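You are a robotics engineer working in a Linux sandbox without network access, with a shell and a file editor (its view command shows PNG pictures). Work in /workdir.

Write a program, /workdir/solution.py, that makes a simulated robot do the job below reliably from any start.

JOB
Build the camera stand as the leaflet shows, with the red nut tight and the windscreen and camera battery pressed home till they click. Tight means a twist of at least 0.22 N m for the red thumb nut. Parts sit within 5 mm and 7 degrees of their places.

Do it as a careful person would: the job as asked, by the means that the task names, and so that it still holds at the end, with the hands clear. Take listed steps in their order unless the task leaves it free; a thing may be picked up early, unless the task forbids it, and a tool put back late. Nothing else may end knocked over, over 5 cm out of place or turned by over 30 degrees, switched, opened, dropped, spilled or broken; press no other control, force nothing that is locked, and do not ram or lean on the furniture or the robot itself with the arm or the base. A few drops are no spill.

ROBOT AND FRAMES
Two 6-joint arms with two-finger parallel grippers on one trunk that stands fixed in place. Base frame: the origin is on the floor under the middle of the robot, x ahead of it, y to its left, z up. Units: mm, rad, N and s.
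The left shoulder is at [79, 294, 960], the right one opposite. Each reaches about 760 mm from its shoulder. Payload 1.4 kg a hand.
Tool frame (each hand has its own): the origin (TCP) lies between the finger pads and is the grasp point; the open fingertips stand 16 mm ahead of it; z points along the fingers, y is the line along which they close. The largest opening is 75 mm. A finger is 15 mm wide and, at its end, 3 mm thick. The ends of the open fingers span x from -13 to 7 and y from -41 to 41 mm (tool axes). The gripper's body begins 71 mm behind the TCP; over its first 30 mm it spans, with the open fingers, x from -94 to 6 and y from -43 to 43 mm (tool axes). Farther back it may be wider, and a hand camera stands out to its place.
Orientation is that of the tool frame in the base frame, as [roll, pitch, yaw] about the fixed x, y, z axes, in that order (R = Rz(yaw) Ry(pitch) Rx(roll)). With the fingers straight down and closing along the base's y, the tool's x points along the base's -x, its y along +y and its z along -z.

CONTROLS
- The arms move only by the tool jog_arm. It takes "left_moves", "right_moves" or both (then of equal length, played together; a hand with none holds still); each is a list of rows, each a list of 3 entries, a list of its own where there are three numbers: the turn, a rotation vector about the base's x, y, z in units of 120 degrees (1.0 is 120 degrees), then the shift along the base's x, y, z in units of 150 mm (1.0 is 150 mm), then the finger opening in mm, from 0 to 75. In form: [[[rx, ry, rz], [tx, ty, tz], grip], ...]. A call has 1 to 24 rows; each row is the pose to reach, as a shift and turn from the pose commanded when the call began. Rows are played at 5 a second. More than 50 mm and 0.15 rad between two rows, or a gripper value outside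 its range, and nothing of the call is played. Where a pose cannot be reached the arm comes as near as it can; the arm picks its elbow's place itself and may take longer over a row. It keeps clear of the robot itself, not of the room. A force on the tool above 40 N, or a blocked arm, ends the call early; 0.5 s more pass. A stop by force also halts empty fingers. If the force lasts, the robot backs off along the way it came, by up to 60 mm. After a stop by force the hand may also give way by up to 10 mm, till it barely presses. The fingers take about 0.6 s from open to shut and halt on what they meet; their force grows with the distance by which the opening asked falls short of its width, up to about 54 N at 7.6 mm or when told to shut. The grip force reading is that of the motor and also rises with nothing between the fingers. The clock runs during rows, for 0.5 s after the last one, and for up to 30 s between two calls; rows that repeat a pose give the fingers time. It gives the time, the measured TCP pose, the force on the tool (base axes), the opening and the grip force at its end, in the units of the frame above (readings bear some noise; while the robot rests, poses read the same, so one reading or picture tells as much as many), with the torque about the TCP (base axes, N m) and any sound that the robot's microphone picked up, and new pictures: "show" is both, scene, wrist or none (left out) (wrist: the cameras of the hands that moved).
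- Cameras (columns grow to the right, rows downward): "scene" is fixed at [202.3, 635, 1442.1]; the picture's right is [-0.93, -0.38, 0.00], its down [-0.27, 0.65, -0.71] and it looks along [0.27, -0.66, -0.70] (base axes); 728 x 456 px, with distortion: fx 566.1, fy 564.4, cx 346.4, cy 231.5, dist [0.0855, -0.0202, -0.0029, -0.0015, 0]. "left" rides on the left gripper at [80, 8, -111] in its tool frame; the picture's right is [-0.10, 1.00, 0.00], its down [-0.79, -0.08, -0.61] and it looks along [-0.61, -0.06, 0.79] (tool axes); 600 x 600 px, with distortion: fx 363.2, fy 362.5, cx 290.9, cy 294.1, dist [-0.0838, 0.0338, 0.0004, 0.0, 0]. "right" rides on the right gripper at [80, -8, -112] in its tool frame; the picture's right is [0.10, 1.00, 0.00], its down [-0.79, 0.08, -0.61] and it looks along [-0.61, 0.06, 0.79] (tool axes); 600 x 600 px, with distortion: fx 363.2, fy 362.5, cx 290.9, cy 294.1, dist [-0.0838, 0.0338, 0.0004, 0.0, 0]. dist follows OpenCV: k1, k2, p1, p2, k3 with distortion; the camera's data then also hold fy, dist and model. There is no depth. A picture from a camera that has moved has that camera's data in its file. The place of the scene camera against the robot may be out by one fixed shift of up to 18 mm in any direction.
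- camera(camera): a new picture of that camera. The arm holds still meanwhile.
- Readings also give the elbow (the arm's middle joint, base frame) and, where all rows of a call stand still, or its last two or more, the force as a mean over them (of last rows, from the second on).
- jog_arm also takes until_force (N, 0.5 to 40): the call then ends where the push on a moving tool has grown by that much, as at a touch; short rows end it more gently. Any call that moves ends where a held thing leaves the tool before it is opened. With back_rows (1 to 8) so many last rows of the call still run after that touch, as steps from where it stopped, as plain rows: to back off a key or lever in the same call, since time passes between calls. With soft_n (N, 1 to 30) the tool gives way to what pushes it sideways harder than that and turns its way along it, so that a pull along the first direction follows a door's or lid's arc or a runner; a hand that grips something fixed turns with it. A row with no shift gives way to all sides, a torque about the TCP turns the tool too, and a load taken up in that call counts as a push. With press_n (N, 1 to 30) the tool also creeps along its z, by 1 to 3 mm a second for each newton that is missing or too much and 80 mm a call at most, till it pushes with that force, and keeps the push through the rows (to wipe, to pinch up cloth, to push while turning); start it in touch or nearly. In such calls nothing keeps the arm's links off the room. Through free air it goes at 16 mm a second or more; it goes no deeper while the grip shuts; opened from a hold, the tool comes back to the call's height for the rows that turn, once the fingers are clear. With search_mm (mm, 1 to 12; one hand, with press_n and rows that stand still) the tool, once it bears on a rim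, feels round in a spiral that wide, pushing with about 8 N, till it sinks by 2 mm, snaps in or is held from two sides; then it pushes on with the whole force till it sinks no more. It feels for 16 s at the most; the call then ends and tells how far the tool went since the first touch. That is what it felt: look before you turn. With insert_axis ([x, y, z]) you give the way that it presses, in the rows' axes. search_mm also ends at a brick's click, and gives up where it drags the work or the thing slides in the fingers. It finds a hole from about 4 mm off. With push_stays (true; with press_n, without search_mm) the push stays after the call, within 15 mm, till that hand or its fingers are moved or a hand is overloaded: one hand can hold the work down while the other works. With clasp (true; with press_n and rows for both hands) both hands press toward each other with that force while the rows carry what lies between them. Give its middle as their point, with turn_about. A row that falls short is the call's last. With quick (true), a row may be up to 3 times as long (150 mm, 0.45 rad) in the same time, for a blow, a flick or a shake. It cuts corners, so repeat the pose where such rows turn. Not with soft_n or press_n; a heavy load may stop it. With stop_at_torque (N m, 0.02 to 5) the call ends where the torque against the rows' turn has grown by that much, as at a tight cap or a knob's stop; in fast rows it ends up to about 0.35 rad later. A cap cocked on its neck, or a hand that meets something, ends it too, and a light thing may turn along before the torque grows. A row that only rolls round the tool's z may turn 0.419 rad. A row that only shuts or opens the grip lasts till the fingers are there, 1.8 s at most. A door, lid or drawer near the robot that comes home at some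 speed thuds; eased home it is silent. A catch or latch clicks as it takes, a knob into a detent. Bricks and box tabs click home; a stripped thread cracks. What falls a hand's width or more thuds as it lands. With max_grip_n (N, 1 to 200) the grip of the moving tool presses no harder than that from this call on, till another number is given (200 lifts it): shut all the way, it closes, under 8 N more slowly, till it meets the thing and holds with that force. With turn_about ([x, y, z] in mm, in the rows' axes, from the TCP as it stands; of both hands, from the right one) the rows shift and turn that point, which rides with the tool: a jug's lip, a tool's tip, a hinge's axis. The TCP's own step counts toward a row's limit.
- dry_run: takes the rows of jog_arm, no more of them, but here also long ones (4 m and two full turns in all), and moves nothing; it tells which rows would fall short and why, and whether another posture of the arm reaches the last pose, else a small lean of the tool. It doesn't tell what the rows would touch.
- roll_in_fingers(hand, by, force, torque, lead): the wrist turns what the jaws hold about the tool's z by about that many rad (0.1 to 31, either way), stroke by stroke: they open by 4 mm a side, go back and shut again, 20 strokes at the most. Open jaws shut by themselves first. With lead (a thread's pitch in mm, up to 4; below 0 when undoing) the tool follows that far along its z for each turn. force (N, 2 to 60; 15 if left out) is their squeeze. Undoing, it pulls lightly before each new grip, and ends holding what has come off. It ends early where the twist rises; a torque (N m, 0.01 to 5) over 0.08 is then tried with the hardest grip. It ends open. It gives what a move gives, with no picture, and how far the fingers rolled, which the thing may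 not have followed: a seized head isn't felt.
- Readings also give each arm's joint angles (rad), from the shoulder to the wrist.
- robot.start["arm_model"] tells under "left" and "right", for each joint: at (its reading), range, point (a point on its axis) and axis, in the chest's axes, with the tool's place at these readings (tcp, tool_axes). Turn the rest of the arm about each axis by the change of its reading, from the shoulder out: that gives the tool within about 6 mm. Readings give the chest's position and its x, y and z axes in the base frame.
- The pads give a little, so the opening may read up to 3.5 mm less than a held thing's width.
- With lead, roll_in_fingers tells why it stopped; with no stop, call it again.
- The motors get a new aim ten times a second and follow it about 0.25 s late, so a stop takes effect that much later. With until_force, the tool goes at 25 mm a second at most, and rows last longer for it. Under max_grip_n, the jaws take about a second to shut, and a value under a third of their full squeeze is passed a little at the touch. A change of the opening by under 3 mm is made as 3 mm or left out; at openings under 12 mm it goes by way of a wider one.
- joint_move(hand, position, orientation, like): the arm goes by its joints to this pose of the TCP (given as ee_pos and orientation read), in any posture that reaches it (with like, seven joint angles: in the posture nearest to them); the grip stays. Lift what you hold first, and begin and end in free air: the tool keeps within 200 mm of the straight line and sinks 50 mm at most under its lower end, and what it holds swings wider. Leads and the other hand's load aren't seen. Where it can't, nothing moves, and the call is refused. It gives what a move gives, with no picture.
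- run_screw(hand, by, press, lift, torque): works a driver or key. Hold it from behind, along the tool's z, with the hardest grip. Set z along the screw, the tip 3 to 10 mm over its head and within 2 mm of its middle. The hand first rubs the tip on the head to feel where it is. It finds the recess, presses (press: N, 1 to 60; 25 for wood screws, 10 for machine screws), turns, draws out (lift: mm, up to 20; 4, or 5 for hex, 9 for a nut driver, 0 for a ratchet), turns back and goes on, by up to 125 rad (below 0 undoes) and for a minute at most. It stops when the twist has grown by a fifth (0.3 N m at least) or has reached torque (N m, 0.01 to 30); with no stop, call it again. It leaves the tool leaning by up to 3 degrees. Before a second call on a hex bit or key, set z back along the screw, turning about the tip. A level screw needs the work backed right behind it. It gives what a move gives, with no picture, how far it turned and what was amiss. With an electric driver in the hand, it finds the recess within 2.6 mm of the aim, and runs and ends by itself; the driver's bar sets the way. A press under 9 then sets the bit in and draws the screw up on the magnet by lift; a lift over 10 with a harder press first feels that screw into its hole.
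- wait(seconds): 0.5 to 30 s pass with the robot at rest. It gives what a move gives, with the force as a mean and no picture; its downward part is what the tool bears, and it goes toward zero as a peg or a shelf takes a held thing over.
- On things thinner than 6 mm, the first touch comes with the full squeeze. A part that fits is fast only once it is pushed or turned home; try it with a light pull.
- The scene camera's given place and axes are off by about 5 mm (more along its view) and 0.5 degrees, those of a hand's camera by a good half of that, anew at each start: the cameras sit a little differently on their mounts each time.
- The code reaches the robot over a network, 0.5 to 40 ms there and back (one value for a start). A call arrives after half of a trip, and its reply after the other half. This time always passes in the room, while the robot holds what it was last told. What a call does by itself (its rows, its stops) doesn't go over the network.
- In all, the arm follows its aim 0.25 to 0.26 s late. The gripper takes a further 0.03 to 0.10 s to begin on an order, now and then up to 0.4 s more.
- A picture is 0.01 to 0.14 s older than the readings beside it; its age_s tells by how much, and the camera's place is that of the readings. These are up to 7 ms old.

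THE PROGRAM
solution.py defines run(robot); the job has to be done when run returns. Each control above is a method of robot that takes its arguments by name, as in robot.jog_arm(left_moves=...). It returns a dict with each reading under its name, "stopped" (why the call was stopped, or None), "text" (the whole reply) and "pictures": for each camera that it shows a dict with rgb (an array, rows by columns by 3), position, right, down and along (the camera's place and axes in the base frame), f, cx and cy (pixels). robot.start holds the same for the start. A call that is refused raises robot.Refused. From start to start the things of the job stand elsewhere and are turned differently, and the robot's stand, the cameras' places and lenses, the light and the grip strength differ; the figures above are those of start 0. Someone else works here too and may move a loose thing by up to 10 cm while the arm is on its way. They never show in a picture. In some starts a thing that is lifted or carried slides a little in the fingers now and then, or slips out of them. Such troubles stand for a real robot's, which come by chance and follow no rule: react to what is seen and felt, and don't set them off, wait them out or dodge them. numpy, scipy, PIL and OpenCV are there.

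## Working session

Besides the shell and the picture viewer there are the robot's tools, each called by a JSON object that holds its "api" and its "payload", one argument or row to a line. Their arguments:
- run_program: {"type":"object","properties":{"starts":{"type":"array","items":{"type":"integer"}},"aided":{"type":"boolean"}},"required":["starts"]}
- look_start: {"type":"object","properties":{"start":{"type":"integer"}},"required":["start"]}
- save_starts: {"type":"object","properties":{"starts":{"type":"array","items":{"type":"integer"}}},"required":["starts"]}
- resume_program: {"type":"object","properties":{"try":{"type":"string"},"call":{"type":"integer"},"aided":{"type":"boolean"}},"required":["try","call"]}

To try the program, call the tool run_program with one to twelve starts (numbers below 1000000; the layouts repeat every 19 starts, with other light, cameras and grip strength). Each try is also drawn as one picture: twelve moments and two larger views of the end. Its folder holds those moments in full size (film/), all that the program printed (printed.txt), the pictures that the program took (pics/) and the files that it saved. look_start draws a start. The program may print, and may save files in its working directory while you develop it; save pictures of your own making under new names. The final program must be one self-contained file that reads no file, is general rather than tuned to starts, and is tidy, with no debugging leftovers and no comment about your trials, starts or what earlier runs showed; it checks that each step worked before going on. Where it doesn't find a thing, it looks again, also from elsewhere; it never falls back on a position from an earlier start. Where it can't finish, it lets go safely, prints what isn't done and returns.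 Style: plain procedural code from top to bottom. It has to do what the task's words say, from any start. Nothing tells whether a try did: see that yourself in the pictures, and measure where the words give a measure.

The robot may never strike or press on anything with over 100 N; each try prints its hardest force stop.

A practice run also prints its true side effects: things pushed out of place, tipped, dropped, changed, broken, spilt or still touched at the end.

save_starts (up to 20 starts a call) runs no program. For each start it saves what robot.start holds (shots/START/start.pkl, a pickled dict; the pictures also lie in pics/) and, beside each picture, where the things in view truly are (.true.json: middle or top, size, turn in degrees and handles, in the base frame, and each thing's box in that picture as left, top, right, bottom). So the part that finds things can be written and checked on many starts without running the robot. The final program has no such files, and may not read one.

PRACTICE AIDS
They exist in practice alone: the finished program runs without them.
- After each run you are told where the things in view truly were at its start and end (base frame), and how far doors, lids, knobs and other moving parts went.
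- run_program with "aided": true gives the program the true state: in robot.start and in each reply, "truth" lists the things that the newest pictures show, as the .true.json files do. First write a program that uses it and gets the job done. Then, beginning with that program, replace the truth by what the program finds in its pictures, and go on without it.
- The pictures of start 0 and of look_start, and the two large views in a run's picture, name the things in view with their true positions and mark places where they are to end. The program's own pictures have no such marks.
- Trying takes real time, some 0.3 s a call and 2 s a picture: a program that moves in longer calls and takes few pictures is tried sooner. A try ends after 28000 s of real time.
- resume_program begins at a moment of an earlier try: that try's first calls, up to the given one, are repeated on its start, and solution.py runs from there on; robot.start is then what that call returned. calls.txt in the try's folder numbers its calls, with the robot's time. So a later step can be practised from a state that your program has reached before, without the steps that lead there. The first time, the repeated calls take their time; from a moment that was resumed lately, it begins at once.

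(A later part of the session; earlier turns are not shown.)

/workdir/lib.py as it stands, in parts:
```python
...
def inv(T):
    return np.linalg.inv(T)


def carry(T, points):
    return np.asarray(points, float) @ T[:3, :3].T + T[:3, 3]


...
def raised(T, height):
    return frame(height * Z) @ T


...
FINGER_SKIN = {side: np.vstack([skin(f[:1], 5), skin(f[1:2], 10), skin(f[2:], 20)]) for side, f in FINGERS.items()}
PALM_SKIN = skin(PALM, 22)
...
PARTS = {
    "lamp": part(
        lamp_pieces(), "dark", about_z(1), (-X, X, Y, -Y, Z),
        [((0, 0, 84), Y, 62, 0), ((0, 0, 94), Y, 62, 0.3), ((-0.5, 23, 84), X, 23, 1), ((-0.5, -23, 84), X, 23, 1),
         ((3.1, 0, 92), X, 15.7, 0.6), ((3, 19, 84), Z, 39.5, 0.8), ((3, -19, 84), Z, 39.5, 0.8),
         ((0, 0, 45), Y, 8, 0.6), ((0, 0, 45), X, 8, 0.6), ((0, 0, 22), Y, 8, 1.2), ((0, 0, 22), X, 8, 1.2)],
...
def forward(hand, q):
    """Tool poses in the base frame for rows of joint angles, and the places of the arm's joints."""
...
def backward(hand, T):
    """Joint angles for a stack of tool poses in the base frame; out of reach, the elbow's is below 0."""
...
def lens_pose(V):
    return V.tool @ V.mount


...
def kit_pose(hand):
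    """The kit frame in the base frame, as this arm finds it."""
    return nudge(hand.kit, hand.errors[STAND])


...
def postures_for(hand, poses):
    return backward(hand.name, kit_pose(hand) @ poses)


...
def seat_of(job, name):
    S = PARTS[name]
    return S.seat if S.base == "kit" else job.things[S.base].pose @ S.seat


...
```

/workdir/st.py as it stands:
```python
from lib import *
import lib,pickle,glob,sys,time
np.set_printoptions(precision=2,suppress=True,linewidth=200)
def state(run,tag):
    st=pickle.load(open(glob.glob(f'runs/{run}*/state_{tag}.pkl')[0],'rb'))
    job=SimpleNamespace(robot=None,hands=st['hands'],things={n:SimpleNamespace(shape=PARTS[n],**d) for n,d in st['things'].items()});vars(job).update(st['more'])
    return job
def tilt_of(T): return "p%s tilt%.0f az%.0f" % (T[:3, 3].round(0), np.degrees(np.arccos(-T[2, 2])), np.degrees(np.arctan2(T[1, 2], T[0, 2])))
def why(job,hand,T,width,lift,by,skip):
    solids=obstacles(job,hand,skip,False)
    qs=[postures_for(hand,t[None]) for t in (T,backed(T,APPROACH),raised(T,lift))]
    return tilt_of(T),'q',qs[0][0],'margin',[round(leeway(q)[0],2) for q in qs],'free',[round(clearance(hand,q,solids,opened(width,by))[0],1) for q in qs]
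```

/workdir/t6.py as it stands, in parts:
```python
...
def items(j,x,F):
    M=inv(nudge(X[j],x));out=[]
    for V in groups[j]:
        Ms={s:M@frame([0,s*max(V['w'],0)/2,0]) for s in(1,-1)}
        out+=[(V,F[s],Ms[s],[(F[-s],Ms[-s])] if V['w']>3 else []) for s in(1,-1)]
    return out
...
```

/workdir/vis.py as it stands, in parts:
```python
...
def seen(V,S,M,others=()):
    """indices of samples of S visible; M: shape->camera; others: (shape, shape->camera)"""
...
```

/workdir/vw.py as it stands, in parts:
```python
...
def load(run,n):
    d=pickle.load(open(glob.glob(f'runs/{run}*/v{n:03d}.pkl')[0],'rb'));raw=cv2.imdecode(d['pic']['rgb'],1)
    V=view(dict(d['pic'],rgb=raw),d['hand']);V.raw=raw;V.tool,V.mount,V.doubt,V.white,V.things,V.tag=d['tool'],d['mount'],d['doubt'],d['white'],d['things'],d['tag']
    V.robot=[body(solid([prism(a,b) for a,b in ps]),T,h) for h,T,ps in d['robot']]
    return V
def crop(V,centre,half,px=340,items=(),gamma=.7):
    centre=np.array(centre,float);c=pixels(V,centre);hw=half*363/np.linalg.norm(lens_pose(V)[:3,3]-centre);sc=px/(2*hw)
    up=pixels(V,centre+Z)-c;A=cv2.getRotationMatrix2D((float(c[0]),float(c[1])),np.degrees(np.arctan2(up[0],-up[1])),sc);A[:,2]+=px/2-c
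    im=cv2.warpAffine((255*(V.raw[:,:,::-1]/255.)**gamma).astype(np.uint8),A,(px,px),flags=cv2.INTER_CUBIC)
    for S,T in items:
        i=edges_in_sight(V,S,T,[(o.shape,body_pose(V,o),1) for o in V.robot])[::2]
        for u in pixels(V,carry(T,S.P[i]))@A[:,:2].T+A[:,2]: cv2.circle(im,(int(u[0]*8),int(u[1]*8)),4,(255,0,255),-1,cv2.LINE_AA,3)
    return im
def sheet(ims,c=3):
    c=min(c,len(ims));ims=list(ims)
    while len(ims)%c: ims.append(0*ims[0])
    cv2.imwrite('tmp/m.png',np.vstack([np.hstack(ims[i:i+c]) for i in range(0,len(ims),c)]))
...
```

{"api": "run_program", "payload": {
  "starts": [28,31,23,24,26,30,32,33,34,35,36,37]
}}

```text
start 28: the program ran to its end; ended at 993 s after 429 calls; force stops 0; side effects: none; picture: runs/029_start28/film.png
truly, at the start (base frame, mm): silver post middle [553.0, 325.0, 839.0], turned -90.0 degrees; blue camera arm middle [458.0, 424.0, 755.0], turned -87.0 degrees; black camera middle [308.0, -7.0, 774.0], turned -172.0 degrees; small lamp middle [591.0, 236.0, 757.0], turned 168.0 degrees; white diffuser middle [478.0, -105.0, 770.0], turned -90.0 degrees; silver microphone middle [568.0, -120.0, 789.0], turned -90.0 degrees; red thumb nut middle [278.0, 290.0, 751.0], turned -15.0 degrees; yellow camera battery middle [616.0, -120.0, 751.0], turned -18.0 degrees; orange windscreen middle [410.0, 292.0, 759.0], turned 68.0 degrees; stand plate middle [448.0, 150.0, 767.0], turned -90.0 degrees; grey kit board middle [458.0, 150.0, 755.0], turned -90.0 degrees
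truly, at the end (base frame, mm): silver post middle [509.0, 150.0, 847.0], turned -90.0 degrees; blue camera arm middle [463.0, 150.0, 923.0], turned -90.0 degrees; black camera middle [428.0, 150.0, 933.0], turned -90.0 degrees; small lamp middle [509.0, 226.0, 805.0], turned -90.0 degrees; white diffuser middle [503.0, 226.0, 845.0], turned -90.0 degrees; silver microphone middle [510.0, 74.0, 797.0], turned -60.0 degrees; red thumb nut middle [507.0, 150.0, 939.0], turned -39.0 degrees; yellow camera battery middle [428.0, 150.0, 959.0], turned -90.0 degrees; orange windscreen middle [510.0, 74.0, 836.0], turned 105.0 degrees; stand plate middle [448.0, 150.0, 767.0], turned -90.0 degrees; grey kit board middle [458.0, 150.0, 755.0], turned -90.0 degrees
[24] the left hand did not get hold of the lamp
The camera stand is built.

start 31: the program ran to its end; ended at 1114 s after 491 calls; force stops 0; side effects: none; picture: runs/029_start31/film.png
truly, at the start (base frame, mm): silver post middle [503.0, 225.0, 839.0], turned -90.0 degrees; blue camera arm middle [398.0, 335.0, 755.0], turned 9.0 degrees; black camera middle [246.0, -10.0, 774.0], turned -141.0 degrees; small lamp middle [508.0, -55.0, 776.0], turned -30.0 degrees; white diffuser middle [428.0, -205.0, 770.0], turned -90.0 degrees; silver microphone middle [518.0, -220.0, 789.0], turned -90.0 degrees; red thumb nut middle [279.0, 202.0, 756.0], turned 75.0 degrees; yellow camera battery middle [263.0, -133.0, 751.0], turned -70.0 degrees; orange windscreen middle [226.0, -71.0, 757.0], turned -137.0 degrees; stand plate middle [398.0, 50.0, 767.0], turned -90.0 degrees; grey kit board middle [408.0, 50.0, 755.0], turned -90.0 degrees; stand leaflet middle [698.0, 11.0, 873.0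], turned -88.0 degrees
truly, at the end (base frame, mm): silver post middle [459.0, 50.0, 847.0], turned -90.0 degrees; blue camera arm middle [413.0, 50.0, 923.0], turned -90.0 degrees; black camera middle [377.0, 50.0, 933.0], turned -90.0 degrees; small lamp middle [459.0, 126.0, 805.0], turned -91.0 degrees; white diffuser middle [453.0, 126.0, 845.0], turned -92.0 degrees; silver microphone middle [460.0, -26.0, 797.0], turned -45.0 degrees; red thumb nut middle [457.0, 50.0, 939.0], turned 40.0 degrees; yellow camera battery middle [377.0, 50.0, 959.0], turned -90.0 degrees; orange windscreen middle [460.0, -26.0, 836.0], turned 139.0 degrees
[126] the diffuser does not enter its seat
The camera stand is built.

start 23: the program ran to its end; ended at 883 s after 397 calls; force stops 0; side effects: none; picture: runs/029_start23/film.png
truly, at the start (base frame, mm): silver post middle [553.0, 225.0, 839.0], turned -90.0 degrees; blue camera arm middle [476.0, 265.0, 755.0], turned -12.0 degrees; black camera middle [305.0, 123.0, 774.0], turned 52.0 degrees; small lamp middle [570.0, -60.0, 757.0], turned 79.0 degrees; white diffuser middle [478.0, -205.0, 770.0], turned -90.0 degrees; silver microphone middle [568.0, -220.0, 789.0], turned -90.0 degrees; red thumb nut middle [298.0, 224.0, 756.0], turned -122.0 degrees; yellow camera battery middle [376.0, -258.0, 751.0], turned 32.0 degrees; orange windscreen middle [326.0, -70.0, 759.0], turned -60.0 degrees; stand plate middle [448.0, 50.0, 767.0], turned -90.0 degrees; grey kit board middle [458.0, 50.0, 755.0], turned -90.0 degrees
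truly, at the end (base frame, mm): silver post middle [509.0, 50.0, 847.0], turned -90.0 degrees; blue camera arm middle [463.0, 50.0, 923.0], turned -90.0 degrees; black camera middle [427.0, 51.0, 933.0], turned -90.0 degrees; small lamp middle [509.0, 126.0, 805.0], turned -90.0 degrees; silver microphone middle [510.0, -26.0, 797.0], turned -70.0 degrees; red thumb nut middle [507.0, 50.0, 939.0], turned 168.0 degrees; yellow camera battery middle [427.0, 51.0, 959.0], turned 90.0 degrees; orange windscreen middle [510.0, -26.0, 836.0], turned 56.0 degrees
The camera stand is built.

start 24: the program ran to its end; ended at 869 s after 393 calls; force stops 0; side effects: none; picture: runs/029_start24/film.png
truly, at the start (base frame, mm): silver post middle [603.0, 125.0, 839.0], turned -90.0 degrees; blue camera arm middle [553.0, 254.0, 755.0], turned 141.0 degrees; black camera middle [441.0, -211.0, 775.0], turned -26.0 degrees; small lamp middle [603.0, -230.0, 797.0], turned -90.0 degrees; white diffuser middle [528.0, -305.0, 770.0], turned -90.0 degrees; silver microphone middle [618.0, -320.0, 789.0], turned -90.0 degrees; red thumb nut middle [373.0, -107.0, 756.0], turned -105.0 degrees; yellow camera battery middle [464.0, -341.0, 751.0], turned 153.0 degrees; orange windscreen middle [354.0, -227.0, 759.0], turned -57.0 degrees; stand plate middle [498.0, -50.0, 767.0], turned -90.0 degrees; grey kit board middle [508.0, -50.0, 755.0], turned -90.0 degrees
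truly, at the end (base frame, mm): silver post middle [559.0, -50.0, 847.0], turned -90.0 degrees; blue camera arm middle [513.0, -49.0, 923.0], turned -91.0 degrees; black camera middle [477.0, -49.0, 933.0], turned -91.0 degrees; small lamp middle [559.0, 26.0, 805.0], turned -90.0 degrees; white diffuser middle [553.0, 27.0, 845.0], turned -90.0 degrees; silver microphone middle [560.0, -126.0, 797.0], turned -46.0 degrees; red thumb nut middle [557.0, -50.0, 939.0], turned 170.0 degrees; yellow camera battery middle [477.0, -49.0, 959.0], turned -91.0 degrees; orange windscreen middle [560.0, -126.0, 836.0], turned -180.0 degrees
The camera stand is built.

start 26: the program ran to its end; ended at 1126 s after 518 calls; force stops 0; side effects: none; picture: runs/029_start26/film.png
truly, at the start (base frame, mm): silver post middle [553.0, 275.0, 839.0], turned -90.0 degrees; blue camera arm middle [421.0, 281.0, 755.0], turned -123.0 degrees; black camera middle [318.0, 63.0, 774.0], turned -115.0 degrees; small lamp middle [581.0, -29.0, 757.0], turned 49.0 degrees; white diffuser middle [478.0, -155.0, 770.0], turned -90.0 degrees; silver microphone middle [568.0, -170.0, 789.0], turned -90.0 degrees; red thumb nut middle [289.0, 131.0, 756.0], turned -81.0 degrees; yellow camera battery middle [420.0, -141.0, 751.0], turned 24.0 degrees; orange windscreen middle [323.0, -2.0, 759.0], turned 106.0 degrees; stand plate middle [448.0, 100.0, 767.0], turned -90.0 degrees; grey kit board middle [458.0, 100.0, 755.0], turned -90.0 degrees; stand leaflet middle [745.0, 88.0, 873.0], turned -90.0 degrees
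truly, at the end (base frame, mm): silver post middle [509.0, 100.0, 847.0], turned -90.0 degrees; blue camera arm middle [463.0, 101.0, 923.0], turned -91.0 degrees; black camera middle [427.0, 103.0, 933.0], turned -91.0 degrees; small lamp middle [509.0, 176.0, 805.0], turned -90.0 degrees; white diffuser middle [503.0, 176.0, 845.0], turned -90.0 degrees; silver microphone middle [510.0, 24.0, 797.0], turned -43.0 degrees; red thumb nut middle [507.0, 101.0, 939.0], turned -72.0 degrees; yellow camera battery middle [427.0, 103.0, 959.0], turned -91.0 degrees; orange windscreen middle [510.0, 24.0, 836.0], turned 134.0 degrees; stand plate middle [448.0, 100.0, 767.0], turned -90.0 degrees
[203] the arm is not where it was
[420] the right hand did not get hold of the battery
[433] the right hand did not get hold of the battery
[447] the right hand did not get hold of the battery
The camera stand is built.

start 30: the program ran to its end; ended at 917 s after 412 calls; force stops 0; side effects: none; picture: runs/029_start30/film.png
truly, at the start (base frame, mm): silver post middle [553.0, 225.0, 839.0], turned -90.0 degrees; blue camera arm middle [559.0, 321.0, 755.0], turned 32.0 degrees; black camera middle [358.0, -115.0, 776.0], turned -90.0 degrees; small lamp middle [596.0, -117.0, 757.0], turned 179.0 degrees; white diffuser middle [478.0, -205.0, 770.0], turned -90.0 degrees; silver microphone middle [568.0, -220.0, 789.0], turned -90.0 degrees; red thumb nut middle [497.0, 200.0, 756.0], turned 76.0 degrees; yellow camera battery middle [429.0, -294.0, 746.0], turned -158.0 degrees; orange windscreen middle [276.0, 48.0, 757.0], turned -135.0 degrees
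truly, at the end (base frame, mm): silver post middle [509.0, 50.0, 847.0], turned -90.0 degrees; blue camera arm middle [463.0, 49.0, 923.0], turned -91.0 degrees; black camera middle [428.0, 50.0, 933.0], turned -91.0 degrees; silver microphone middle [510.0, -26.0, 797.0], turned -45.0 degrees; red thumb nut middle [508.0, 49.0, 939.0], turned 57.0 degrees; yellow camera battery middle [427.0, 49.0, 960.0], turned -92.0 degrees; orange windscreen middle [510.0, -26.0, 836.0], turned 132.0 degrees
The camera stand is built.

start 32: the program ran to its end; ended at 925 s after 411 calls; force stops 0; side effects: none; picture: runs/029_start32/film.png
truly, at the start (base frame, mm): silver post middle [603.0, 125.0, 839.0], turned -90.0 degrees; blue camera arm middle [464.0, 147.0, 755.0], turned -103.0 degrees; black camera middle [354.0, -7.0, 774.0], turned -121.0 degrees; small lamp middle [567.0, -206.0, 756.0], turned -175.0 degrees; white diffuser middle [528.0, -305.0, 770.0], turned -90.0 degrees; silver microphone middle [618.0, -320.0, 789.0], turned -90.0 degrees; red thumb nut middle [330.0, -142.0, 754.0], turned 84.0 degrees; yellow camera battery middle [448.0, -375.0, 748.0], turned 73.0 degrees; orange windscreen middle [468.0, -191.0, 759.0], turned -13.0 degrees; stand plate middle [498.0, -50.0, 767.0], turned -90.0 degrees; grey kit board middle [508.0, -50.0, 755.0], turned -90.0 degrees
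truly, at the end (base frame, mm): silver post middle [559.0, -50.0, 847.0], turned -90.0 degrees; blue camera arm middle [513.0, -50.0, 923.0], turned -90.0 degrees; black camera middle [477.0, -50.0, 933.0], turned -90.0 degrees; small lamp middle [559.0, 26.0, 805.0], turned -90.0 degrees; white diffuser middle [553.0, 25.0, 845.0], turned -90.0 degrees; silver microphone middle [560.0, -126.0, 797.0], turned -89.0 degrees; red thumb nut middle [557.0, -50.0, 939.0], turned -9.0 degrees; yellow camera battery middle [477.0, -50.0, 959.0], turned 90.0 degrees; orange windscreen middle [560.0, -126.0, 836.0], turned 133.0 degrees
[123] the windscreen is not where it was
[242] the nut does not show in the right hand
[247] the nut does not show in the right hand
The camera stand is built.

start 33: the program ran to its end; ended at 877 s after 396 calls; force stops 0; side effects: none; picture: runs/029_start33/film.png
truly, at the start (base frame, mm): silver post middle [603.0, 275.0, 839.0], turned -90.0 degrees; blue camera arm middle [523.0, 285.0, 755.0], turned -179.0 degrees; black camera middle [364.0, 96.0, 774.0], turned -60.0 degrees; small lamp middle [564.0, -78.0, 757.0], turned -155.0 degrees; white diffuser middle [528.0, -155.0, 770.0], turned -90.0 degrees; silver microphone middle [618.0, -170.0, 789.0], turned -90.0 degrees; red thumb nut middle [345.0, 242.0, 756.0], turned 16.0 degrees; yellow camera battery middle [419.0, -192.0, 751.0], turned 81.0 degrees; orange windscreen middle [368.0, 170.0, 759.0], turned 129.0 degrees; stand plate middle [498.0, 100.0, 767.0], turned -90.0 degrees; grey kit board middle [508.0, 100.0, 755.0], turned -90.0 degrees
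truly, at the end (base frame, mm): silver post middle [559.0, 100.0, 847.0], turned -90.0 degrees; blue camera arm middle [513.0, 100.0, 923.0], turned -91.0 degrees; black camera middle [477.0, 100.0, 933.0], turned -91.0 degrees; small lamp middle [559.0, 176.0, 805.0], turned -90.0 degrees; white diffuser middle [552.0, 176.0, 845.0], turned -90.0 degrees; silver microphone middle [560.0, 24.0, 797.0], turned -47.0 degrees; red thumb nut middle [557.0, 100.0, 939.0], turned 38.0 degrees; yellow camera battery middle [477.0, 100.0, 959.0], turned 89.0 degrees; orange windscreen middle [560.0, 24.0, 836.0], turned 46.0 degrees
The camera stand is built.

start 34: the program ran to its end; ended at 887 s after 390 calls; force stops 0; side effects: none; picture: runs/029_start34/film.png
truly, at the start (base frame, mm): silver post middle [553.0, 225.0, 839.0], turned -90.0 degrees; blue camera arm middle [547.0, 338.0, 755.0], turned -91.0 degrees; black camera middle [358.0, -115.0, 776.0], turned -90.0 degrees; small lamp middle [589.0, -63.0, 757.0], turned -123.0 degrees; white diffuser middle [478.0, -205.0, 770.0], turned -90.0 degrees; silver microphone middle [568.0, -220.0, 789.0], turned -90.0 degrees; red thumb nut middle [453.0, 203.0, 756.0], turned 37.0 degrees; yellow camera battery middle [358.0, -306.0, 746.0], turned -145.0 degrees; orange windscreen middle [303.0, -38.0, 759.0], turned -49.0 degrees; stand plate middle [448.0, 50.0, 767.0], turned -90.0 degrees; grey kit board middle [458.0, 50.0, 755.0], turned -90.0 degrees; stand leaflet middle [748.0, 26.0, 873.0], turned -88.0 degrees
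truly, at the end (base frame, mm): silver post middle [509.0, 50.0, 847.0], turned -90.0 degrees; blue camera arm middle [463.0, 51.0, 923.0], turned -91.0 degrees; black camera middle [427.0, 51.0, 933.0], turned -91.0 degrees; small lamp middle [510.0, 126.0, 805.0], turned -90.0 degrees; white diffuser middle [503.0, 126.0, 845.0], turned -90.0 degrees; silver microphone middle [510.0, -26.0, 797.0], turned -44.0 degrees; red thumb nut middle [508.0, 50.0, 939.0], turned 51.0 degrees; yellow camera battery middle [427.0, 51.0, 960.0], turned -91.0 degrees; orange windscreen middle [510.0, -26.0, 836.0], turned 46.0 degrees
The camera stand is built.

start 35: the program ran to its end; ended at 916 s after 407 calls; force stops 0; side effects: none; picture: runs/029_start35/film.png
truly, at the start (base frame, mm): silver post middle [553.0, 175.0, 839.0], turned -90.0 degrees; blue camera arm middle [547.0, 283.0, 755.0], turned 97.0 degrees; black camera middle [292.0, 21.0, 774.0], turned -178.0 degrees; small lamp middle [581.0, -177.0, 757.0], turned -176.0 degrees; white diffuser middle [478.0, -255.0, 770.0], turned -90.0 degrees; silver microphone middle [568.0, -270.0, 789.0], turned -90.0 degrees; red thumb nut middle [417.0, 138.0, 756.0], turned -88.0 degrees; yellow camera battery middle [426.0, -234.0, 751.0], turned -35.0 degrees; orange windscreen middle [401.0, -142.0, 759.0], turned -19.0 degrees; stand plate middle [448.0, 0.0, 767.0], turned -90.0 degrees; grey kit board middle [458.0, 0.0, 755.0], turned -90.0 degrees
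truly, at the end (base frame, mm): silver post middle [509.0, 0.0, 847.0], turned -90.0 degrees; blue camera arm middle [463.0, 1.0, 923.0], turned -91.0 degrees; black camera middle [428.0, 1.0, 933.0], turned -91.0 degrees; small lamp middle [509.0, 76.0, 805.0], turned -90.0 degrees; silver microphone middle [510.0, -76.0, 797.0], turned -83.0 degrees; red thumb nut middle [507.0, 0.0, 939.0], turned -75.0 degrees; yellow camera battery middle [427.0, 1.0, 959.0], turned -92.0 degrees; orange windscreen middle [510.0, -76.0, 836.0], turned -178.0 degrees
The camera stand is built.

start 36: the program ran to its end; ended at 1330 s after 631 calls; force stops 0; side effects: none; picture: runs/029_start36/film.png
truly, at the start (base frame, mm): silver post middle [553.0, 125.0, 839.0], turned -90.0 degrees; blue camera arm middle [497.0, 185.0, 755.0], turned 0.0 degrees; black camera middle [289.0, 42.0, 774.0], turned 11.0 degrees; small lamp middle [578.0, -230.0, 757.0], turned 177.0 degrees; white diffuser middle [478.0, -305.0, 770.0], turned -90.0 degrees; silver microphone middle [568.0, -320.0, 789.0], turned -90.0 degrees; red thumb nut middle [302.0, 101.0, 756.0], turned -36.0 degrees; yellow camera battery middle [565.0, -387.0, 746.0], turned 90.0 degrees; orange windscreen middle [459.0, -222.0, 759.0], turned 148.0 degrees
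truly, at the end (base frame, mm): silver post middle [509.0, -50.0, 847.0], turned -90.0 degrees; blue camera arm middle [463.0, -49.0, 923.0], turned -91.0 degrees; black camera middle [427.0, -48.0, 933.0], turned -91.0 degrees; small lamp middle [509.0, 26.0, 805.0], turned -90.0 degrees; white diffuser middle [503.0, 26.0, 845.0], turned -90.0 degrees; silver microphone middle [510.0, -126.0, 797.0], turned -90.0 degrees; red thumb nut middle [507.0, -49.0, 939.0], turned -3.0 degrees; yellow camera battery middle [427.0, -48.0, 959.0], turned 89.0 degrees; orange windscreen middle [510.0, -126.0, 836.0], turned 49.0 degrees
[162] the diffuser does not enter its seat
[172] the right arm does not get through
[254] the diffuser does not enter its seat
[583] the battery is not where it was
The camera stand is built.

start 37: the program ran to its end; ended at 1059 s after 457 calls; force stops 0; side effects: none; picture: runs/029_start37/film.png
truly, at the start (base frame, mm): silver post middle [603.0, 175.0, 839.0], turned -90.0 degrees; blue camera arm middle [504.0, 239.0, 755.0], turned 155.0 degrees; black camera middle [372.0, -71.0, 774.0], turned -18.0 degrees; small lamp middle [638.0, 65.0, 757.0], turned -23.0 degrees; white diffuser middle [528.0, -255.0, 770.0], turned -90.0 degrees; silver microphone middle [618.0, -270.0, 789.0], turned -90.0 degrees; red thumb nut middle [542.0, 138.0, 756.0], turned -102.0 degrees; yellow camera battery middle [478.0, -209.0, 751.0], turned 34.0 degrees; orange windscreen middle [361.0, -173.0, 759.0], turned 150.0 degrees
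truly, at the end (base frame, mm): silver post middle [559.0, 0.0, 847.0], turned -90.0 degrees; blue camera arm middle [513.0, 0.0, 923.0], turned -91.0 degrees; black camera middle [477.0, 1.0, 933.0], turned -91.0 degrees; small lamp middle [559.0, 76.0, 805.0], turned -90.0 degrees; white diffuser middle [553.0, 76.0, 845.0], turned -90.0 degrees; silver microphone middle [560.0, -76.0, 797.0], turned -46.0 degrees; red thumb nut middle [557.0, 0.0, 939.0], turned -87.0 degrees; yellow camera battery middle [477.0, 0.0, 959.0], turned 88.0 degrees; orange windscreen middle [560.0, -76.0, 836.0], turned 44.0 degrees
The camera stand is built.
```

```bash
cd /workdir; cp -r src tmp/src_029; for s in 31 36; do awk '/STATE diffuser /{f=1} /DONE diffuser/{f=0} f&&/take|put_in|misfit|lean|shake|sink|press_home|TROUBLE|>/{print}' runs/029_start$s/log.txt | cut -c1-150 | awk '/misfit 42/{m=$0;next} {if(m)print m; m=""; print}' | head -48; echo; done
```

```text
[57 138s] take diffuser right w3.0 slant[0. 0. 0.]0 p[  29.8 -260.9   47.6] tilt45 az90 grasp [ 0.   5.4 47.4] [ 0.  -0.7 -0.7]
[66 153s] put_in diffuser p[ 54.5  69.3 120.9] tilt45 az90
[80 177s] misfit 42 (-0.3 0.4 0.3|0.5 0.1 -0.1) F [-2.4 -1.9 -1.4]
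[82 180s]   lean 2 tip [ 57.3  79.  111.4] F [-5.8 -4.5  0.2]
[83 182s] shake 2 slack (-2.2 -5.8 -5.2|-1.4 0.8 -0.2) F [-0.5 -0.4  1.6]
[84 187s]   lean 2 tip [ 55.   77.9 111.1] F [-6.5 -5.   0.4]
[85 188s] shake 3.5 slack (-1.3 -5.1 -4.9|-1.2 0.6 -0.3) F [-5.9 -4.9 -0.2]
[86 194s]   lean 2 tip [ 56.1  77.1 111.4] F [5.6 5.  4.8]
[88 196s] sink 8 reached 37.0 (0.2 3.1 38.9|-0.2 -0.3 0.3) F [-4.  -4.4 -1.4]
[96 205s] misfit 42 (0.4 -0.4 -3.3|-0.2 0.1 0.1) F [-0.2 -0.4  2.2]
[98 209s]   lean 2 tip [ 56.8  80.8 111.5] F [5.2 2.8 9.1]
[99 211s] shake 2 slack (-1.9 -6.2 -7.6|-1.7 0.8 -0.1) F [-1.3 -1.7  3.7]
[100 216s]   lean 2 tip [ 56.   78.3 111.4] F [5.1 3.4 5. ]
[101 217s] shake 3.5 slack (-1.5 -5.8 -7.8|-1.7 1.2 -0.4) F [4.8 3.5 5.5]
[102 223s]   lean 2 tip [ 56.5  79.7 111. ] F [6.1 2.6 6.3]
[104 225s] sink 8 reached 36.7 (0.4 5.6 38.3|1.1 -0.8 0.4) F [6.7 4.7 3.7]
[117 242s] misfit 42 (0.8 0.9 0.3|0.2 -0.2 -0.1) F [-2.9 -2.9 -1.5]
[119 246s]   lean 2 tip [ 56.5  79.1 111.6] F [5.8 4.2 4.8]
[120 248s] shake 2 slack (-1.5 -5.7 -4.6|-1.3 0.5 -0.1) F [2.4 1.6 3.1]
[121 253s]   lean 2 tip [ 55.7  76.2 111.2] F [4.6 3.6 4.6]
[122 254s] shake 3.5 slack (-2.4 -4.5 -4.8|-1.0 0.5 -0.6) F [4.8 3.6 4.2]
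[123 260s]   lean 2 tip [ 55.8  75.5 111. ] F [1.5 0.6 4.3]
[125 262s] sink 8 reached 37.0 (0.7 1.8 38.6|0.0 -0.2 0.6) F [-8.9 -9.3 -1.8]
[126 263s] TROUBLE mount:2323 mount:2173 bring_home:2077 put_in:1956 Trouble('the diffuser does not enter its seat')
[130 268s] put_in diffuser p[ 56.4  68.3 120.6] tilt46 az88
[138 279s] misfit 42 (0.4 -0.2 -0.2|-0.0 0.3 -0.3) F [4.2 4.3 1.8]
[140 282s]   lean 2 tip [ 56.8  79.2 111.1] F [3.  2.5 3. ]
[141 284s] shake 2 slack (-0.0 -2.8 -3.9|-0.8 0.3 -0.2) F [-5.7 -4.3 -1.1]
[142 289s]   lean 2 tip [ 54.6  74.5 106.6] F [5.9 5.1 0. ]
[143 291s]   lean 2 tip [53.5 75.2 99.7] F [3.1 2.6 0.2]
[144 293s]   lean 2 tip [53.7 75.1 95.4] F [-4.8 -3.8  0.2]
[145 294s]   lean 2 tip [54.1 74.4 92.3] F [0.4 0.8 2.1]
[147 296s] sink 9 reached 12.8 (-1.9 0.8 14.0|-0.3 -0.1 0.5) F [-6.7 -5.2 -0.8]
[149 296s] misfit 0 (0.7 -0.9 -14.4|-0.3 0.9 -0.7) F [-6.7 -5.2 -0.8]

[78 266s] take diffuser right w55.0 slant[0. 0. 0.]0 p[  24.4 -254.7   49.7] tilt45 az-1 grasp [-5.4  0.  49.4] [ 0.7  0.  -0.7]
[85 278s] put_in diffuser p[ 48.2  76.8 124. ] tilt50 az-1
[89 288s] misfit 42 (2.7 -0.2 -15.0|1.2 1.0 -2.2) F [-2.5 -2.2  0.4]
[90 290s]    > jog_arm right {} F [-7.6, -7.1, -2.1] T [0.03, -0.05, 0.03] w 54.2 17.8 | ['right hand out of reach, approached as far as the arm can: 
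[91 292s]    > jog_arm right {} F [2.1, 1.9, 1.3] T [-0.01, 0.05, 0.04] w 54.2 18.0 | ['right hand out of reach, approached as far as the arm can: row
[92 293s]    > jog_arm right {} F [-0.7, -0.2, 1.7] T [-0.04, 0.05, 0.01] w 54.2 18.2 | ['right hand out of reach, approached as far as the arm can: r
[94 293s] misfit 42 (-1.2 0.8 -10.9|0.2 -0.4 -0.7) F [-0.7 -0.2  1.7]
[95 295s]    > jog_arm right {} F [4.0, 2.7, -0.3] T [-0.04, 0.09, 0.05] w 54.2 17.8 | ['right hand out of reach, approached as far as the arm can: ro
[96 297s]    > jog_arm right {} F [0.9, 0.3, 2.1] T [-0.04, 0.1, 0.0] w 54.2 18.0 | ['right hand out of reach, approached as far as the arm can: row 6
[97 299s]    > jog_arm right {} F [0.9, 0.7, 1.7] T [-0.03, 0.05, 0.02] w 54.2 18.1 | ['right hand out of reach, approached as far as the arm can: row
[99 299s] misfit 42 (-0.5 -0.6 -13.3|-0.4 -0.4 -0.3) F [0.9 0.7 1.7]
[100 300s]    > jog_arm right {} F [0.9, 0.3, 1.8] T [-0.02, 0.01, 0.01] w 54.2 17.6 | ['right hand out of reach, approached as far as the arm can: ro
[101 302s]    > jog_arm right {} F [2.7, 2.6, 0.8] T [0.02, 0.04, 0.05] w 54.2 18.4 | ['right hand out of reach, approached as far as the arm can: row
[102 303s]    > jog_arm right {} F [0.7, 1.4, 0.7] T [-0.03, 0.09, 0.05] w 54.2 18.7 | ['right hand out of reach, approached as far as the arm can: ro
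[104 303s] misfit 42 (-0.7 -0.2 -14.8|-0.2 0.1 -0.7) F [0.7 1.4 0.7]
[105 305s]    > jog_arm right {} F [0.1, -0.1, 1.3] T [-0.04, 0.07, 0.02] w 54.2 17.4 | ['right hand out of reach, approached as far as the arm can: r
[105 305s]   lean 2 tip [ 55.8  77.  130.6] F [ 0.1 -0.1  1.3]
[106 306s]    > jog_arm right {} F [0.0, 0.2, 1.4] T [-0.04, 0.1, 0.04] w 54.2 18.2 | ['right hand out of reach, approached as far as the arm can: row
[106 306s] shake 2 slack (0.0 0.0 0.0|0.0 0.0 0.0) F [0.  0.2 1.4]
[107 310s]    > jog_arm right {} F [-5.1, -4.6, -1.4] T [0.05, -0.05, 0.03] w 54.2 18.0 | ['right hand out of reach, approached as far as the arm can:
[107 310s]   lean 2 tip [ 58.5  77.7 130.2] F [-5.1 -4.6 -1.4]
[108 311s]    > jog_arm right {} F [-3.8, -5.4, -0.1] T [0.04, -0.01, 0.06] w 54.2 17.5 | ['right hand out of reach, approached as far as the arm can:
[108 311s] shake 3.5 slack (0.0 0.0 0.0|0.0 0.0 0.0) F [-3.8 -5.4 -0.1]
[109 313s]    > jog_arm right {} F [-4.6, -5.1, -1.0] T [0.0, 0.01, 0.01] w 54.2 17.7 | ['right hand out of reach, approached as far as the arm can: r
[109 313s]   lean 2 tip [ 59.8  75.3 131.6] F [-4.6 -5.1 -1. ]
[110 314s]    > jog_arm right {} F [-4.6, -4.4, -1.0] T [0.03, -0.03, 0.04] w 54.2 18.3 | ['right hand out of reach, approached as far as the arm can:
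[111 314s] sink 7 reached 57.4 (4.4 -1.8 57.4|0.6 -0.5 0.7) F [-4.1 -4.9 -0.8]
[112 315s]    > jog_arm right {} F [-3.6, -5.2, -1.1] T [0.05, -0.02, 0.04] w 54.2 17.4 | ['right hand out of reach, approached as far as the arm can:
[114 315s] misfit 42 (-4.8 0.8 -15.6|-0.6 0.8 -0.7) F [-3.6 -5.2 -1.1]
[115 316s]    > jog_arm right {} F [-4.5, -3.8, -0.6] T [0.04, -0.01, 0.05] w 54.2 18.2 | ['right hand out of reach, approached as far as the arm can:
[116 317s]    > jog_arm right {} F [-2.6, -4.6, -0.4] T [0.05, 0.0, 0.07] w 54.2 17.8 | ['right hand out of reach, approached as far as the arm can: r
[117 318s]    > jog_arm right {} F [-4.3, -5.7, -1.5] T [0.03, -0.02, 0.01] w 54.2 17.7 | ['right hand out of reach, approached as far as the arm can:
[119 318s] misfit 42 (-2.0 0.5 -19.1|-0.1 -0.0 0.5) F [-4.3 -5.7 -1.5]
[120 320s]    > jog_arm right {} F [-3.2, -4.4, -0.9] T [0.03, -0.02, 0.05] w 54.2 17.8 | ['right hand out of reach, approached as far as the arm can:
[121 321s]    > jog_arm right {} F [3.9, 3.0, 0.8] T [0.01, 0.05, 0.0] w 54.2 18.0 | ['right hand out of reach, approached as far as the arm can: row 
[122 323s]    > jog_arm right {} F [2.3, 2.6, 1.2] T [-0.04, 0.05, 0.04] w 54.2 17.9 | ['right hand out of reach, approached as far as the arm can: ro
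[124 323s] misfit 42 (-0.2 0.8 -15.1|0.1 -0.1 0.3) F [2.3 2.6 1.2]
[125 325s]    > jog_arm right {} F [1.2, 2.0, 1.5] T [-0.01, 0.04, 0.01] w 54.2 18.2 | ['right hand out of reach, approached as far as the arm can: ro
[126 326s]    > jog_arm right {} F [3.9, 3.7, 0.5] T [-0.03, 0.06, -0.04] w 54.2 17.6 | ['right hand out of reach, approached as far as the arm can: r
[127 328s]    > jog_arm right {} F [2.8, 3.5, 1.0] T [-0.02, 0.04, -0.01] w 54.2 18.3 | ['right hand out of reach, approached as far as the arm can: r
[129 328s] misfit 42 (-0.5 -0.1 -14.4|0.0 0.2 -0.5) F [2.8 3.5 1. ]
[130 329s]    > jog_arm right {} F [2.5, 3.0, 0.3] T [-0.04, 0.04, -0.03] w 54.2 17.7 | ['right hand out of reach, approached as far as the arm can: r
[130 329s]   lean 2 tip [ 55.6  76.8 130.6] F [2.5 3.  0.3]
[131 330s]    > jog_arm right {} F [1.4, 1.7, -0.5] T [-0.06, 0.0, -0.02] w 54.2 18.1 | ['right hand out of reach, approached as far as the arm can: r
[131 330s] shake 2 slack (0.0 0.0 0.0|0.0 0.0 0.0) F [ 1.4  1.7 -0.5]
[132 334s]    > jog_arm right {} F [-4.9, -4.8, -2.0] T [0.03, -0.01, 0.04] w 54.2 18.3 | ['right hand out of reach, approached as far as the arm can:
[132 334s]   lean 2 tip [ 57.8  80.  132. ] F [-4.9 -4.8 -2. ]
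[133 335s]    > jog_arm right {} F [-4.2, -5.2, -0.8] T [0.04, -0.04, 0.02] w 54.2 18.1 | ['right hand out of reach, approached as far as the arm can:
```

```bash
cd /workdir && grep -E "out of reach" runs/029_start36/log.txt | sed -n '1p;4p' | cut -c100-600; grep -E "TROUBLE|take|put_in|hand_over|DONE" runs/029_start36/log.txt | sed -n 1,24p | cut -c1-150; grep -c "out of reach" runs/029*/log.txt | tr '\n' ' '; grep -B1 "misfit 42" runs/029_start31/log.txt | grep -o "o0[0-9]*" | tr '\n' ' '; python - <<'E'
from st import *
job=state('029_start36','diffuser1');b=job.things['diffuser'];h=job.hands['right'];S=b.shape
print(kit_pose(h)[:3,3],np.degrees(h.errors[:6]),h.q)
for z in (12,37,57): print(*why(job,h,raised(seat_of(job,'diffuser'),z)@inv(b.pose),55,30,8,('diffuser',)))
T,j=forward('right',postures_for(h,raised(seat_of(job,'diffuser'),42)@inv(b.pose)));print(j[0],T[0])
E
```

```text
nd out of reach, approached as far as the arm can: row 4 (row 4: the arm would meet the other arm; short by 3.0 mm and 0.0 rad)']
 out of reach, approached as far as the arm can: row 4 (row 4: the arm would meet the other arm; short by 4.0 mm and 0.0 rad)']
[31 181s] take lamp right w39.5 slant[0. 0. 0.]0 p[ 147.4 -149.2   22.8] tilt31 az-3 grasp [ 9.7 15.2 84. ] [-0.9  0.5  0. ]
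[39 193s] hand_over p[-100.1   89.9  164.6] tilt76 az81
[41 199s] take lamp left w62.0 slant[0. 0. 0.]0 p[-121.5  104.2  170.6] tilt69 az-78 grasp [-11.    0.   90.3] [ 0.9  0.  -0.5]
[50 216s] put_in lamp p[48.9 76.1 97. ] tilt60 az-0
[77 259s] DONE lamp offset 0.5 mm 1.2 deg
[78 266s] take diffuser right w55.0 slant[0. 0. 0.]0 p[  24.4 -254.7   49.7] tilt45 az-1 grasp [-5.4  0.  49.4] [ 0.7  0.  -0.7]
[85 278s] put_in diffuser p[ 48.2  76.8 124. ] tilt50 az-1
[162 365s] TROUBLE mount:2323 mount:2173 bring_home:2077 put_in:1956 Trouble('the diffuser does not enter its seat')
[166 370s] put_in diffuser p[ 48.6  76.9 125. ] tilt49 az-4
[172 383s] TROUBLE mount:2323 mount:2173 bring_home:2077 put_in:1951 line_up:1871 home_in:2285 home_in:856 play:2245 play:817 Trouble('the right arm d
[176 387s] put_in diffuser p[ 48.7  77.1 124.8] tilt49 az-4
[254 470s] TROUBLE mount:2323 mount:2173 bring_home:2077 put_in:1956 Trouble('the diffuser does not enter its seat')
[258 475s] put_in diffuser p[ 49.3  77.1 124.9] tilt48 az-4
[277 505s] DONE diffuser offset 0.5 mm 1.0 deg
[278 513s] take microphone right w16.0 slant[0. 0. 0.]0 p[ 118.1 -270.5   60. ] tilt45 az29 grasp [-1.9  0.  59.9] [ 0.7  0.  -0.7]
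[286 525s] put_in microphone p[ 62.5 -75.6  67.4] tilt39 az29
[305 551s] DONE microphone offset 2.2 mm 0.2 deg
[309 560s] take windscreen right w30.0 slant[0. 0. 0.]0 p[   9.7 -174.6   20.8] tilt47 az58 grasp [-5.4  0.  16.6] [0.7 0.  0.7]
[325 647s] take windscreen left w30.0 slant[0. 0. 0.]0 p[-90.  275.   22.3] tilt15 az-90 grasp [-7.4  0.  24. ] [ 1.   0.  -0.3]
[332 659s] put_in windscreen p[ 53.7 -68.   98.3] tilt74 az-44
[374 730s] DONE windscreen offset 0.5 mm 0.8 deg
[375 735s] take post left w20.0 slant[0. 0. 0.]0 p[103.3 175.3  96.6] tilt61 az-0 grasp [ 2.3  0.  96.3] [-0.9  0.  -0.5]
[383 749s] put_in post p[ 58.6  -0.  101.2] tilt59 az-0
[419 802s] DONE post offset 0.9 mm 0.9 deg
runs/029_start23/log.txt:0 runs/029_start24/log.txt:0 runs/029_start26/log.txt:0 runs/029_start28/log.txt:0 runs/029_start30/log.txt:0 runs/029_start31/log.txt:0 runs/029_start32/log.txt:0 runs/029_start33/log.txt:0 runs/029_start34/log.txt:0 runs/029_start35/log.txt:0 runs/029_start36/log.txt:98 runs/029_start37/log.txt:0 o024 o026 o028 o030 o032 o034 o036 o038 o041 o043 [446.22 -38.53 739.4 ] [ 0.92  0.05  0.02 -1.44 -0.37  5.18] [0.76 0.69 1.26 0.54 2.15 0.54]
p[ 48.  77. 137.] tilt50 az-4 q [0.79 0.74 1.38 0.37 2.16 0.63] margin [np.float64(0.3), np.float64(0.32), np.float64(0.27)] free [np.float64(11.1), np.float64(30.0), np.float64(30.0)]
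p[ 48.  77. 162.] tilt50 az-4 q [0.79 0.72 1.32 0.45 2.16 0.63] margin [np.float64(0.28), np.float64(0.3), np.float64(0.25)] free [np.float64(30.0), np.float64(30.0), np.float64(30.0)]
p[ 48.  77. 182.] tilt50 az-4 q [0.79 0.7  1.27 0.52 2.16 0.63] margin [np.float64(0.26), np.float64(0.28), np.float64(0.23)] free [np.float64(30.0), np.float64(30.0), np.float64(30.0)]
[[  74.13 -285.84  960.  ]
 [ 195.96 -163.73 1159.85]
 [ 370.19   10.89 1107.13]
 [ 401.84   42.62 1048.38]
 [ 426.55   67.39 1075.06]] [[ -0.66   0.05   0.75 497.29]
 [  0.03   1.    -0.03  38.55]
 [ -0.75   0.    -0.66 905.26]
 [  0.     0.     0.     1.  ]]
```

```bash
cd /workdir && cat > aa.py <<'E'
from st import *
def plays(run):
    f=open(glob.glob(f'runs/{run}*/plays.pkl')[0],'rb');out=[]
    while 1:
        try: out.append(pickle.load(f))
        except EOFError: return out
def parts(name,read,w):
    T,j=forward(name,backward(name,read));T,j=T[0],j[0]
    return dict(fing=carry(T,np.vstack([p+s*w/2*Y for s,p in FINGER_SKIN.items()])),palm=carry(T,PALM_SKIN),
        **{n:np.linspace(j[k],j[k+1],12) for k,n in enumerate(('upper','fore','wl','wm'))})
def gaps(a,b):
    from scipy.spatial.distance import cdist
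    r=lambda n:0 if n in('fing','palm') else 42
    return sorted((round(cdist(p,q).min()-r(m)-r(n)),m,n) for m,p in a.items() for n,q in b.items())
if __name__=='__main__':
  rows=[]
  for d in sorted(glob.glob('runs/02[89]*')):
    run=d.split('/')[1];last={};log=open(d+'/log.txt').read()
    import re
    bad={int(m) for m in re.findall(r'\[(\d+) \d+s\].*meet the other arm',log)}
    for p in plays(run):
        last[p['hand']]=parts(p['hand'],p['read'],p['width'])
        if len(last)==2: rows.append((run,p['call'],p['call'] in bad,gaps(last['left'],last['right'])[:3]))
  print('blocked');[print(r) for r in [r for r in rows if r[2]][::14]]
  print('free');seen=set()
  for r in sorted((r for r in rows if not r[2]),key=lambda r:r[3][0][0]):
    key=(r[3][0][1:])
    if key not in seen: seen.add(key);print(r)
E
python aa.py
```

```text
blocked
('029_start36', 90, True, [(12, 'fing', 'wm'), (17, 'palm', 'wm'), (27, 'fing', 'fing')])
('029_start36', 110, True, [(13, 'fing', 'wm'), (17, 'palm', 'wm'), (30, 'fing', 'fing')])
('029_start36', 133, True, [(11, 'fing', 'wm'), (15, 'palm', 'wm'), (25, 'fing', 'fing')])
('029_start36', 156, True, [(11, 'fing', 'wm'), (15, 'palm', 'wm'), (28, 'fing', 'fing')])
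('029_start36', 192, True, [(11, 'fing', 'wm'), (14, 'palm', 'wm'), (30, 'fing', 'fing')])
('029_start36', 213, True, [(11, 'fing', 'wm'), (14, 'palm', 'wm'), (33, 'fing', 'fing')])
('029_start36', 234, True, [(10, 'fing', 'wm'), (14, 'palm', 'wm'), (34, 'fing', 'fing')])
free
('028_start25', 36, False, [(0, 'fing', 'fing'), (35, 'palm', 'fing'), (56, 'fing', 'palm')])
('029_start36', 173, False, [(10, 'fing', 'wm'), (16, 'palm', 'wm'), (29, 'fing', 'fing')])
('028_start22', 365, False, [(17, 'palm', 'fing'), (21, 'fing', 'fing'), (27, 'fing', 'palm')])
('029_start23', 88, False, [(17, 'fing', 'fore'), (20, 'fing', 'wl'), (28, 'palm', 'fore')])
('029_start36', 175, False, [(19, 'fing', 'palm'), (31, 'fing', 'fing'), (32, 'palm', 'palm')])
('028_start25', 335, False, [(27, 'wm', 'fing'), (33, 'wm', 'palm'), (54, 'fing', 'fing')])
('029_start24', 37, False, [(35, 'palm', 'wm'), (36, 'fing', 'wm'), (38, 'fing', 'palm')])
('028_start25', 340, False, [(41, 'wm', 'palm'), (44, 'palm', 'fing'), (45, 'wm', 'fing')])
('029_start34', 336, False, [(47, 'fing', 'wl'), (49, 'fing', 'fing'), (49, 'fing', 'palm')])
('029_start24', 171, False, [(51, 'wl', 'fing'), (51, 'wm', 'fing'), (52, 'palm', 'fing')])
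('028_start22', 261, False, [(121, 'upper', 'wm'), (143, 'upper', 'fore'), (143, 'upper', 'wl')])
('028_start31', 26, False, [(123, 'upper', 'fing'), (125, 'upper', 'palm'), (157, 'fing', 'fing')])
('029_start31', 433, False, [(123, 'palm', 'upper'), (176, 'wm', 'fing'), (191, 'fore', 'fing')])
('028_start20', 40, False, [(131, 'fing', 'upper'), (139, 'palm', 'upper'), (188, 'fing', 'fing')])
('029_start23', 232, False, [(133, 'upper', 'palm'), (136, 'upper', 'fing'), (161, 'fing', 'fing')])
('029_start23', 125, False, [(135, 'wm', 'upper'), (151, 'fore', 'upper'), (151, 'wl', 'upper')])
('029_start30', 127, False, [(135, 'upper', 'fore'), (135, 'upper', 'wl'), (135, 'upper', 'wm')])
('028_start21', 404, False, [(199, 'fore', 'wm'), (208, 'palm', 'wm'), (211, 'fing', 'wm')])
('029_start35', 351, False, [(283, 'wm', 'fore'), (284, 'wm', 'upper'), (293, 'wl', 'upper')])
('029_start36', 630, False, [(286, 'upper', 'wl'), (286, 'upper', 'wm'), (289, 'upper', 'palm')])
('028_start25', 363, False, [(311, 'fore', 'palm'), (311, 'wl', 'palm'), (311, 'wm', 'fing')])
('028_start27', 460, False, [(319, 'fore', 'fing'), (320, 'palm', 'fing'), (325, 'fing', 'fing')])
('029_start33', 140, False, [(413, 'palm', 'palm'), (416, 'fing', 'palm'), (419, 'palm', 'fing')])
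('029_start34', 39, False, [(429, 'wl', 'upper'), (429, 'wm', 'upper'), (431, 'fore', 'upper')])
('029_start24', 154, False, [(451, 'fore', 'upper'), (454, 'wl', 'upper'), (454, 'wm', 'palm')])
('029_start30', 6, False, [(489, 'fore', 'fore'), (489, 'fore', 'upper'), (495, 'wl', 'fore')])
('029_start37', 253, False, [(497, 'upper', 'upper'), (498, 'fore', 'upper'), (500, 'fore', 'fing')])
```

```bash
cd /workdir && grep -E "o0[0-9]+ r|misfit" runs/029_start31/log.txt | awk '/diffuser/{o=$3} /misfit/&&o{print o,$4,$5,$6,$7,$8,$9}' | head -14 | tr '\n' ';'; python - <<'E'
from vw import *
ims=[]
for n in (29,30):
    V=load('029_start31',n);L=V.things['lamp'][2];D=V.things['diffuser'][2]
    print(V.hand,lens_pose(V)[:3,3],L[:3,3],D[:3,3])
    for s in (-1,1):
        c=carry(L,(-6.75,s*27.5,105))
        ims.append(crop(V,c,12,260));ims.append(crop(V,c,12,260,[(PARTS['lamp'],L),(PARTS['diffuser'],D)]))
sheet(ims,4)
E
```

```text
o024 42 (1.7 1.4 -14.3|0.1 0.7 -3.8);o026 42 (0.3 1.4 1.4|0.3 0.1 0.2);o028 42 (-0.3 0.4 0.3|0.5 0.1 -0.1);o030 42 (-1.2 -1.0 -5.0|0.7 0.4 1.0);o032 42 (0.4 -0.4 -3.3|-0.2 0.1 0.1);o034 42 (-0.1 0.3 -9.9|-0.5 -0.1 -0.1);o036 42 (0.5 1.6 3.0|0.4 -0.3 0.3);o038 42 (0.8 0.9 0.3|0.2 -0.2 -0.1);o041 42 (1.8 0.4 -12.9|0.6 -0.1 -0.6);o043 42 (0.4 -0.2 -0.2|-0.0 0.3 -0.3);o045 0 (0.7 -0.9 -14.4|-0.3 0.9 -0.7);o047 31.4 (-1.0 -2.7 -13.8|-2.8 1.4 -0.0);o047 31.4 (0.9 0.2 1.9|0.1 -0.4 -0.0);o047 31.4 (-0.9 -0.0 -0.8|0.0 0.5 -0.0);right [ 57.03 -65.01 188.43] [61.87 76.34  7.35] [ 56.36  77.11 121.36]
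left [-191.69  141.09  236.82] [61.87 76.34  7.35] [ 56.36  77.11 121.36]
```

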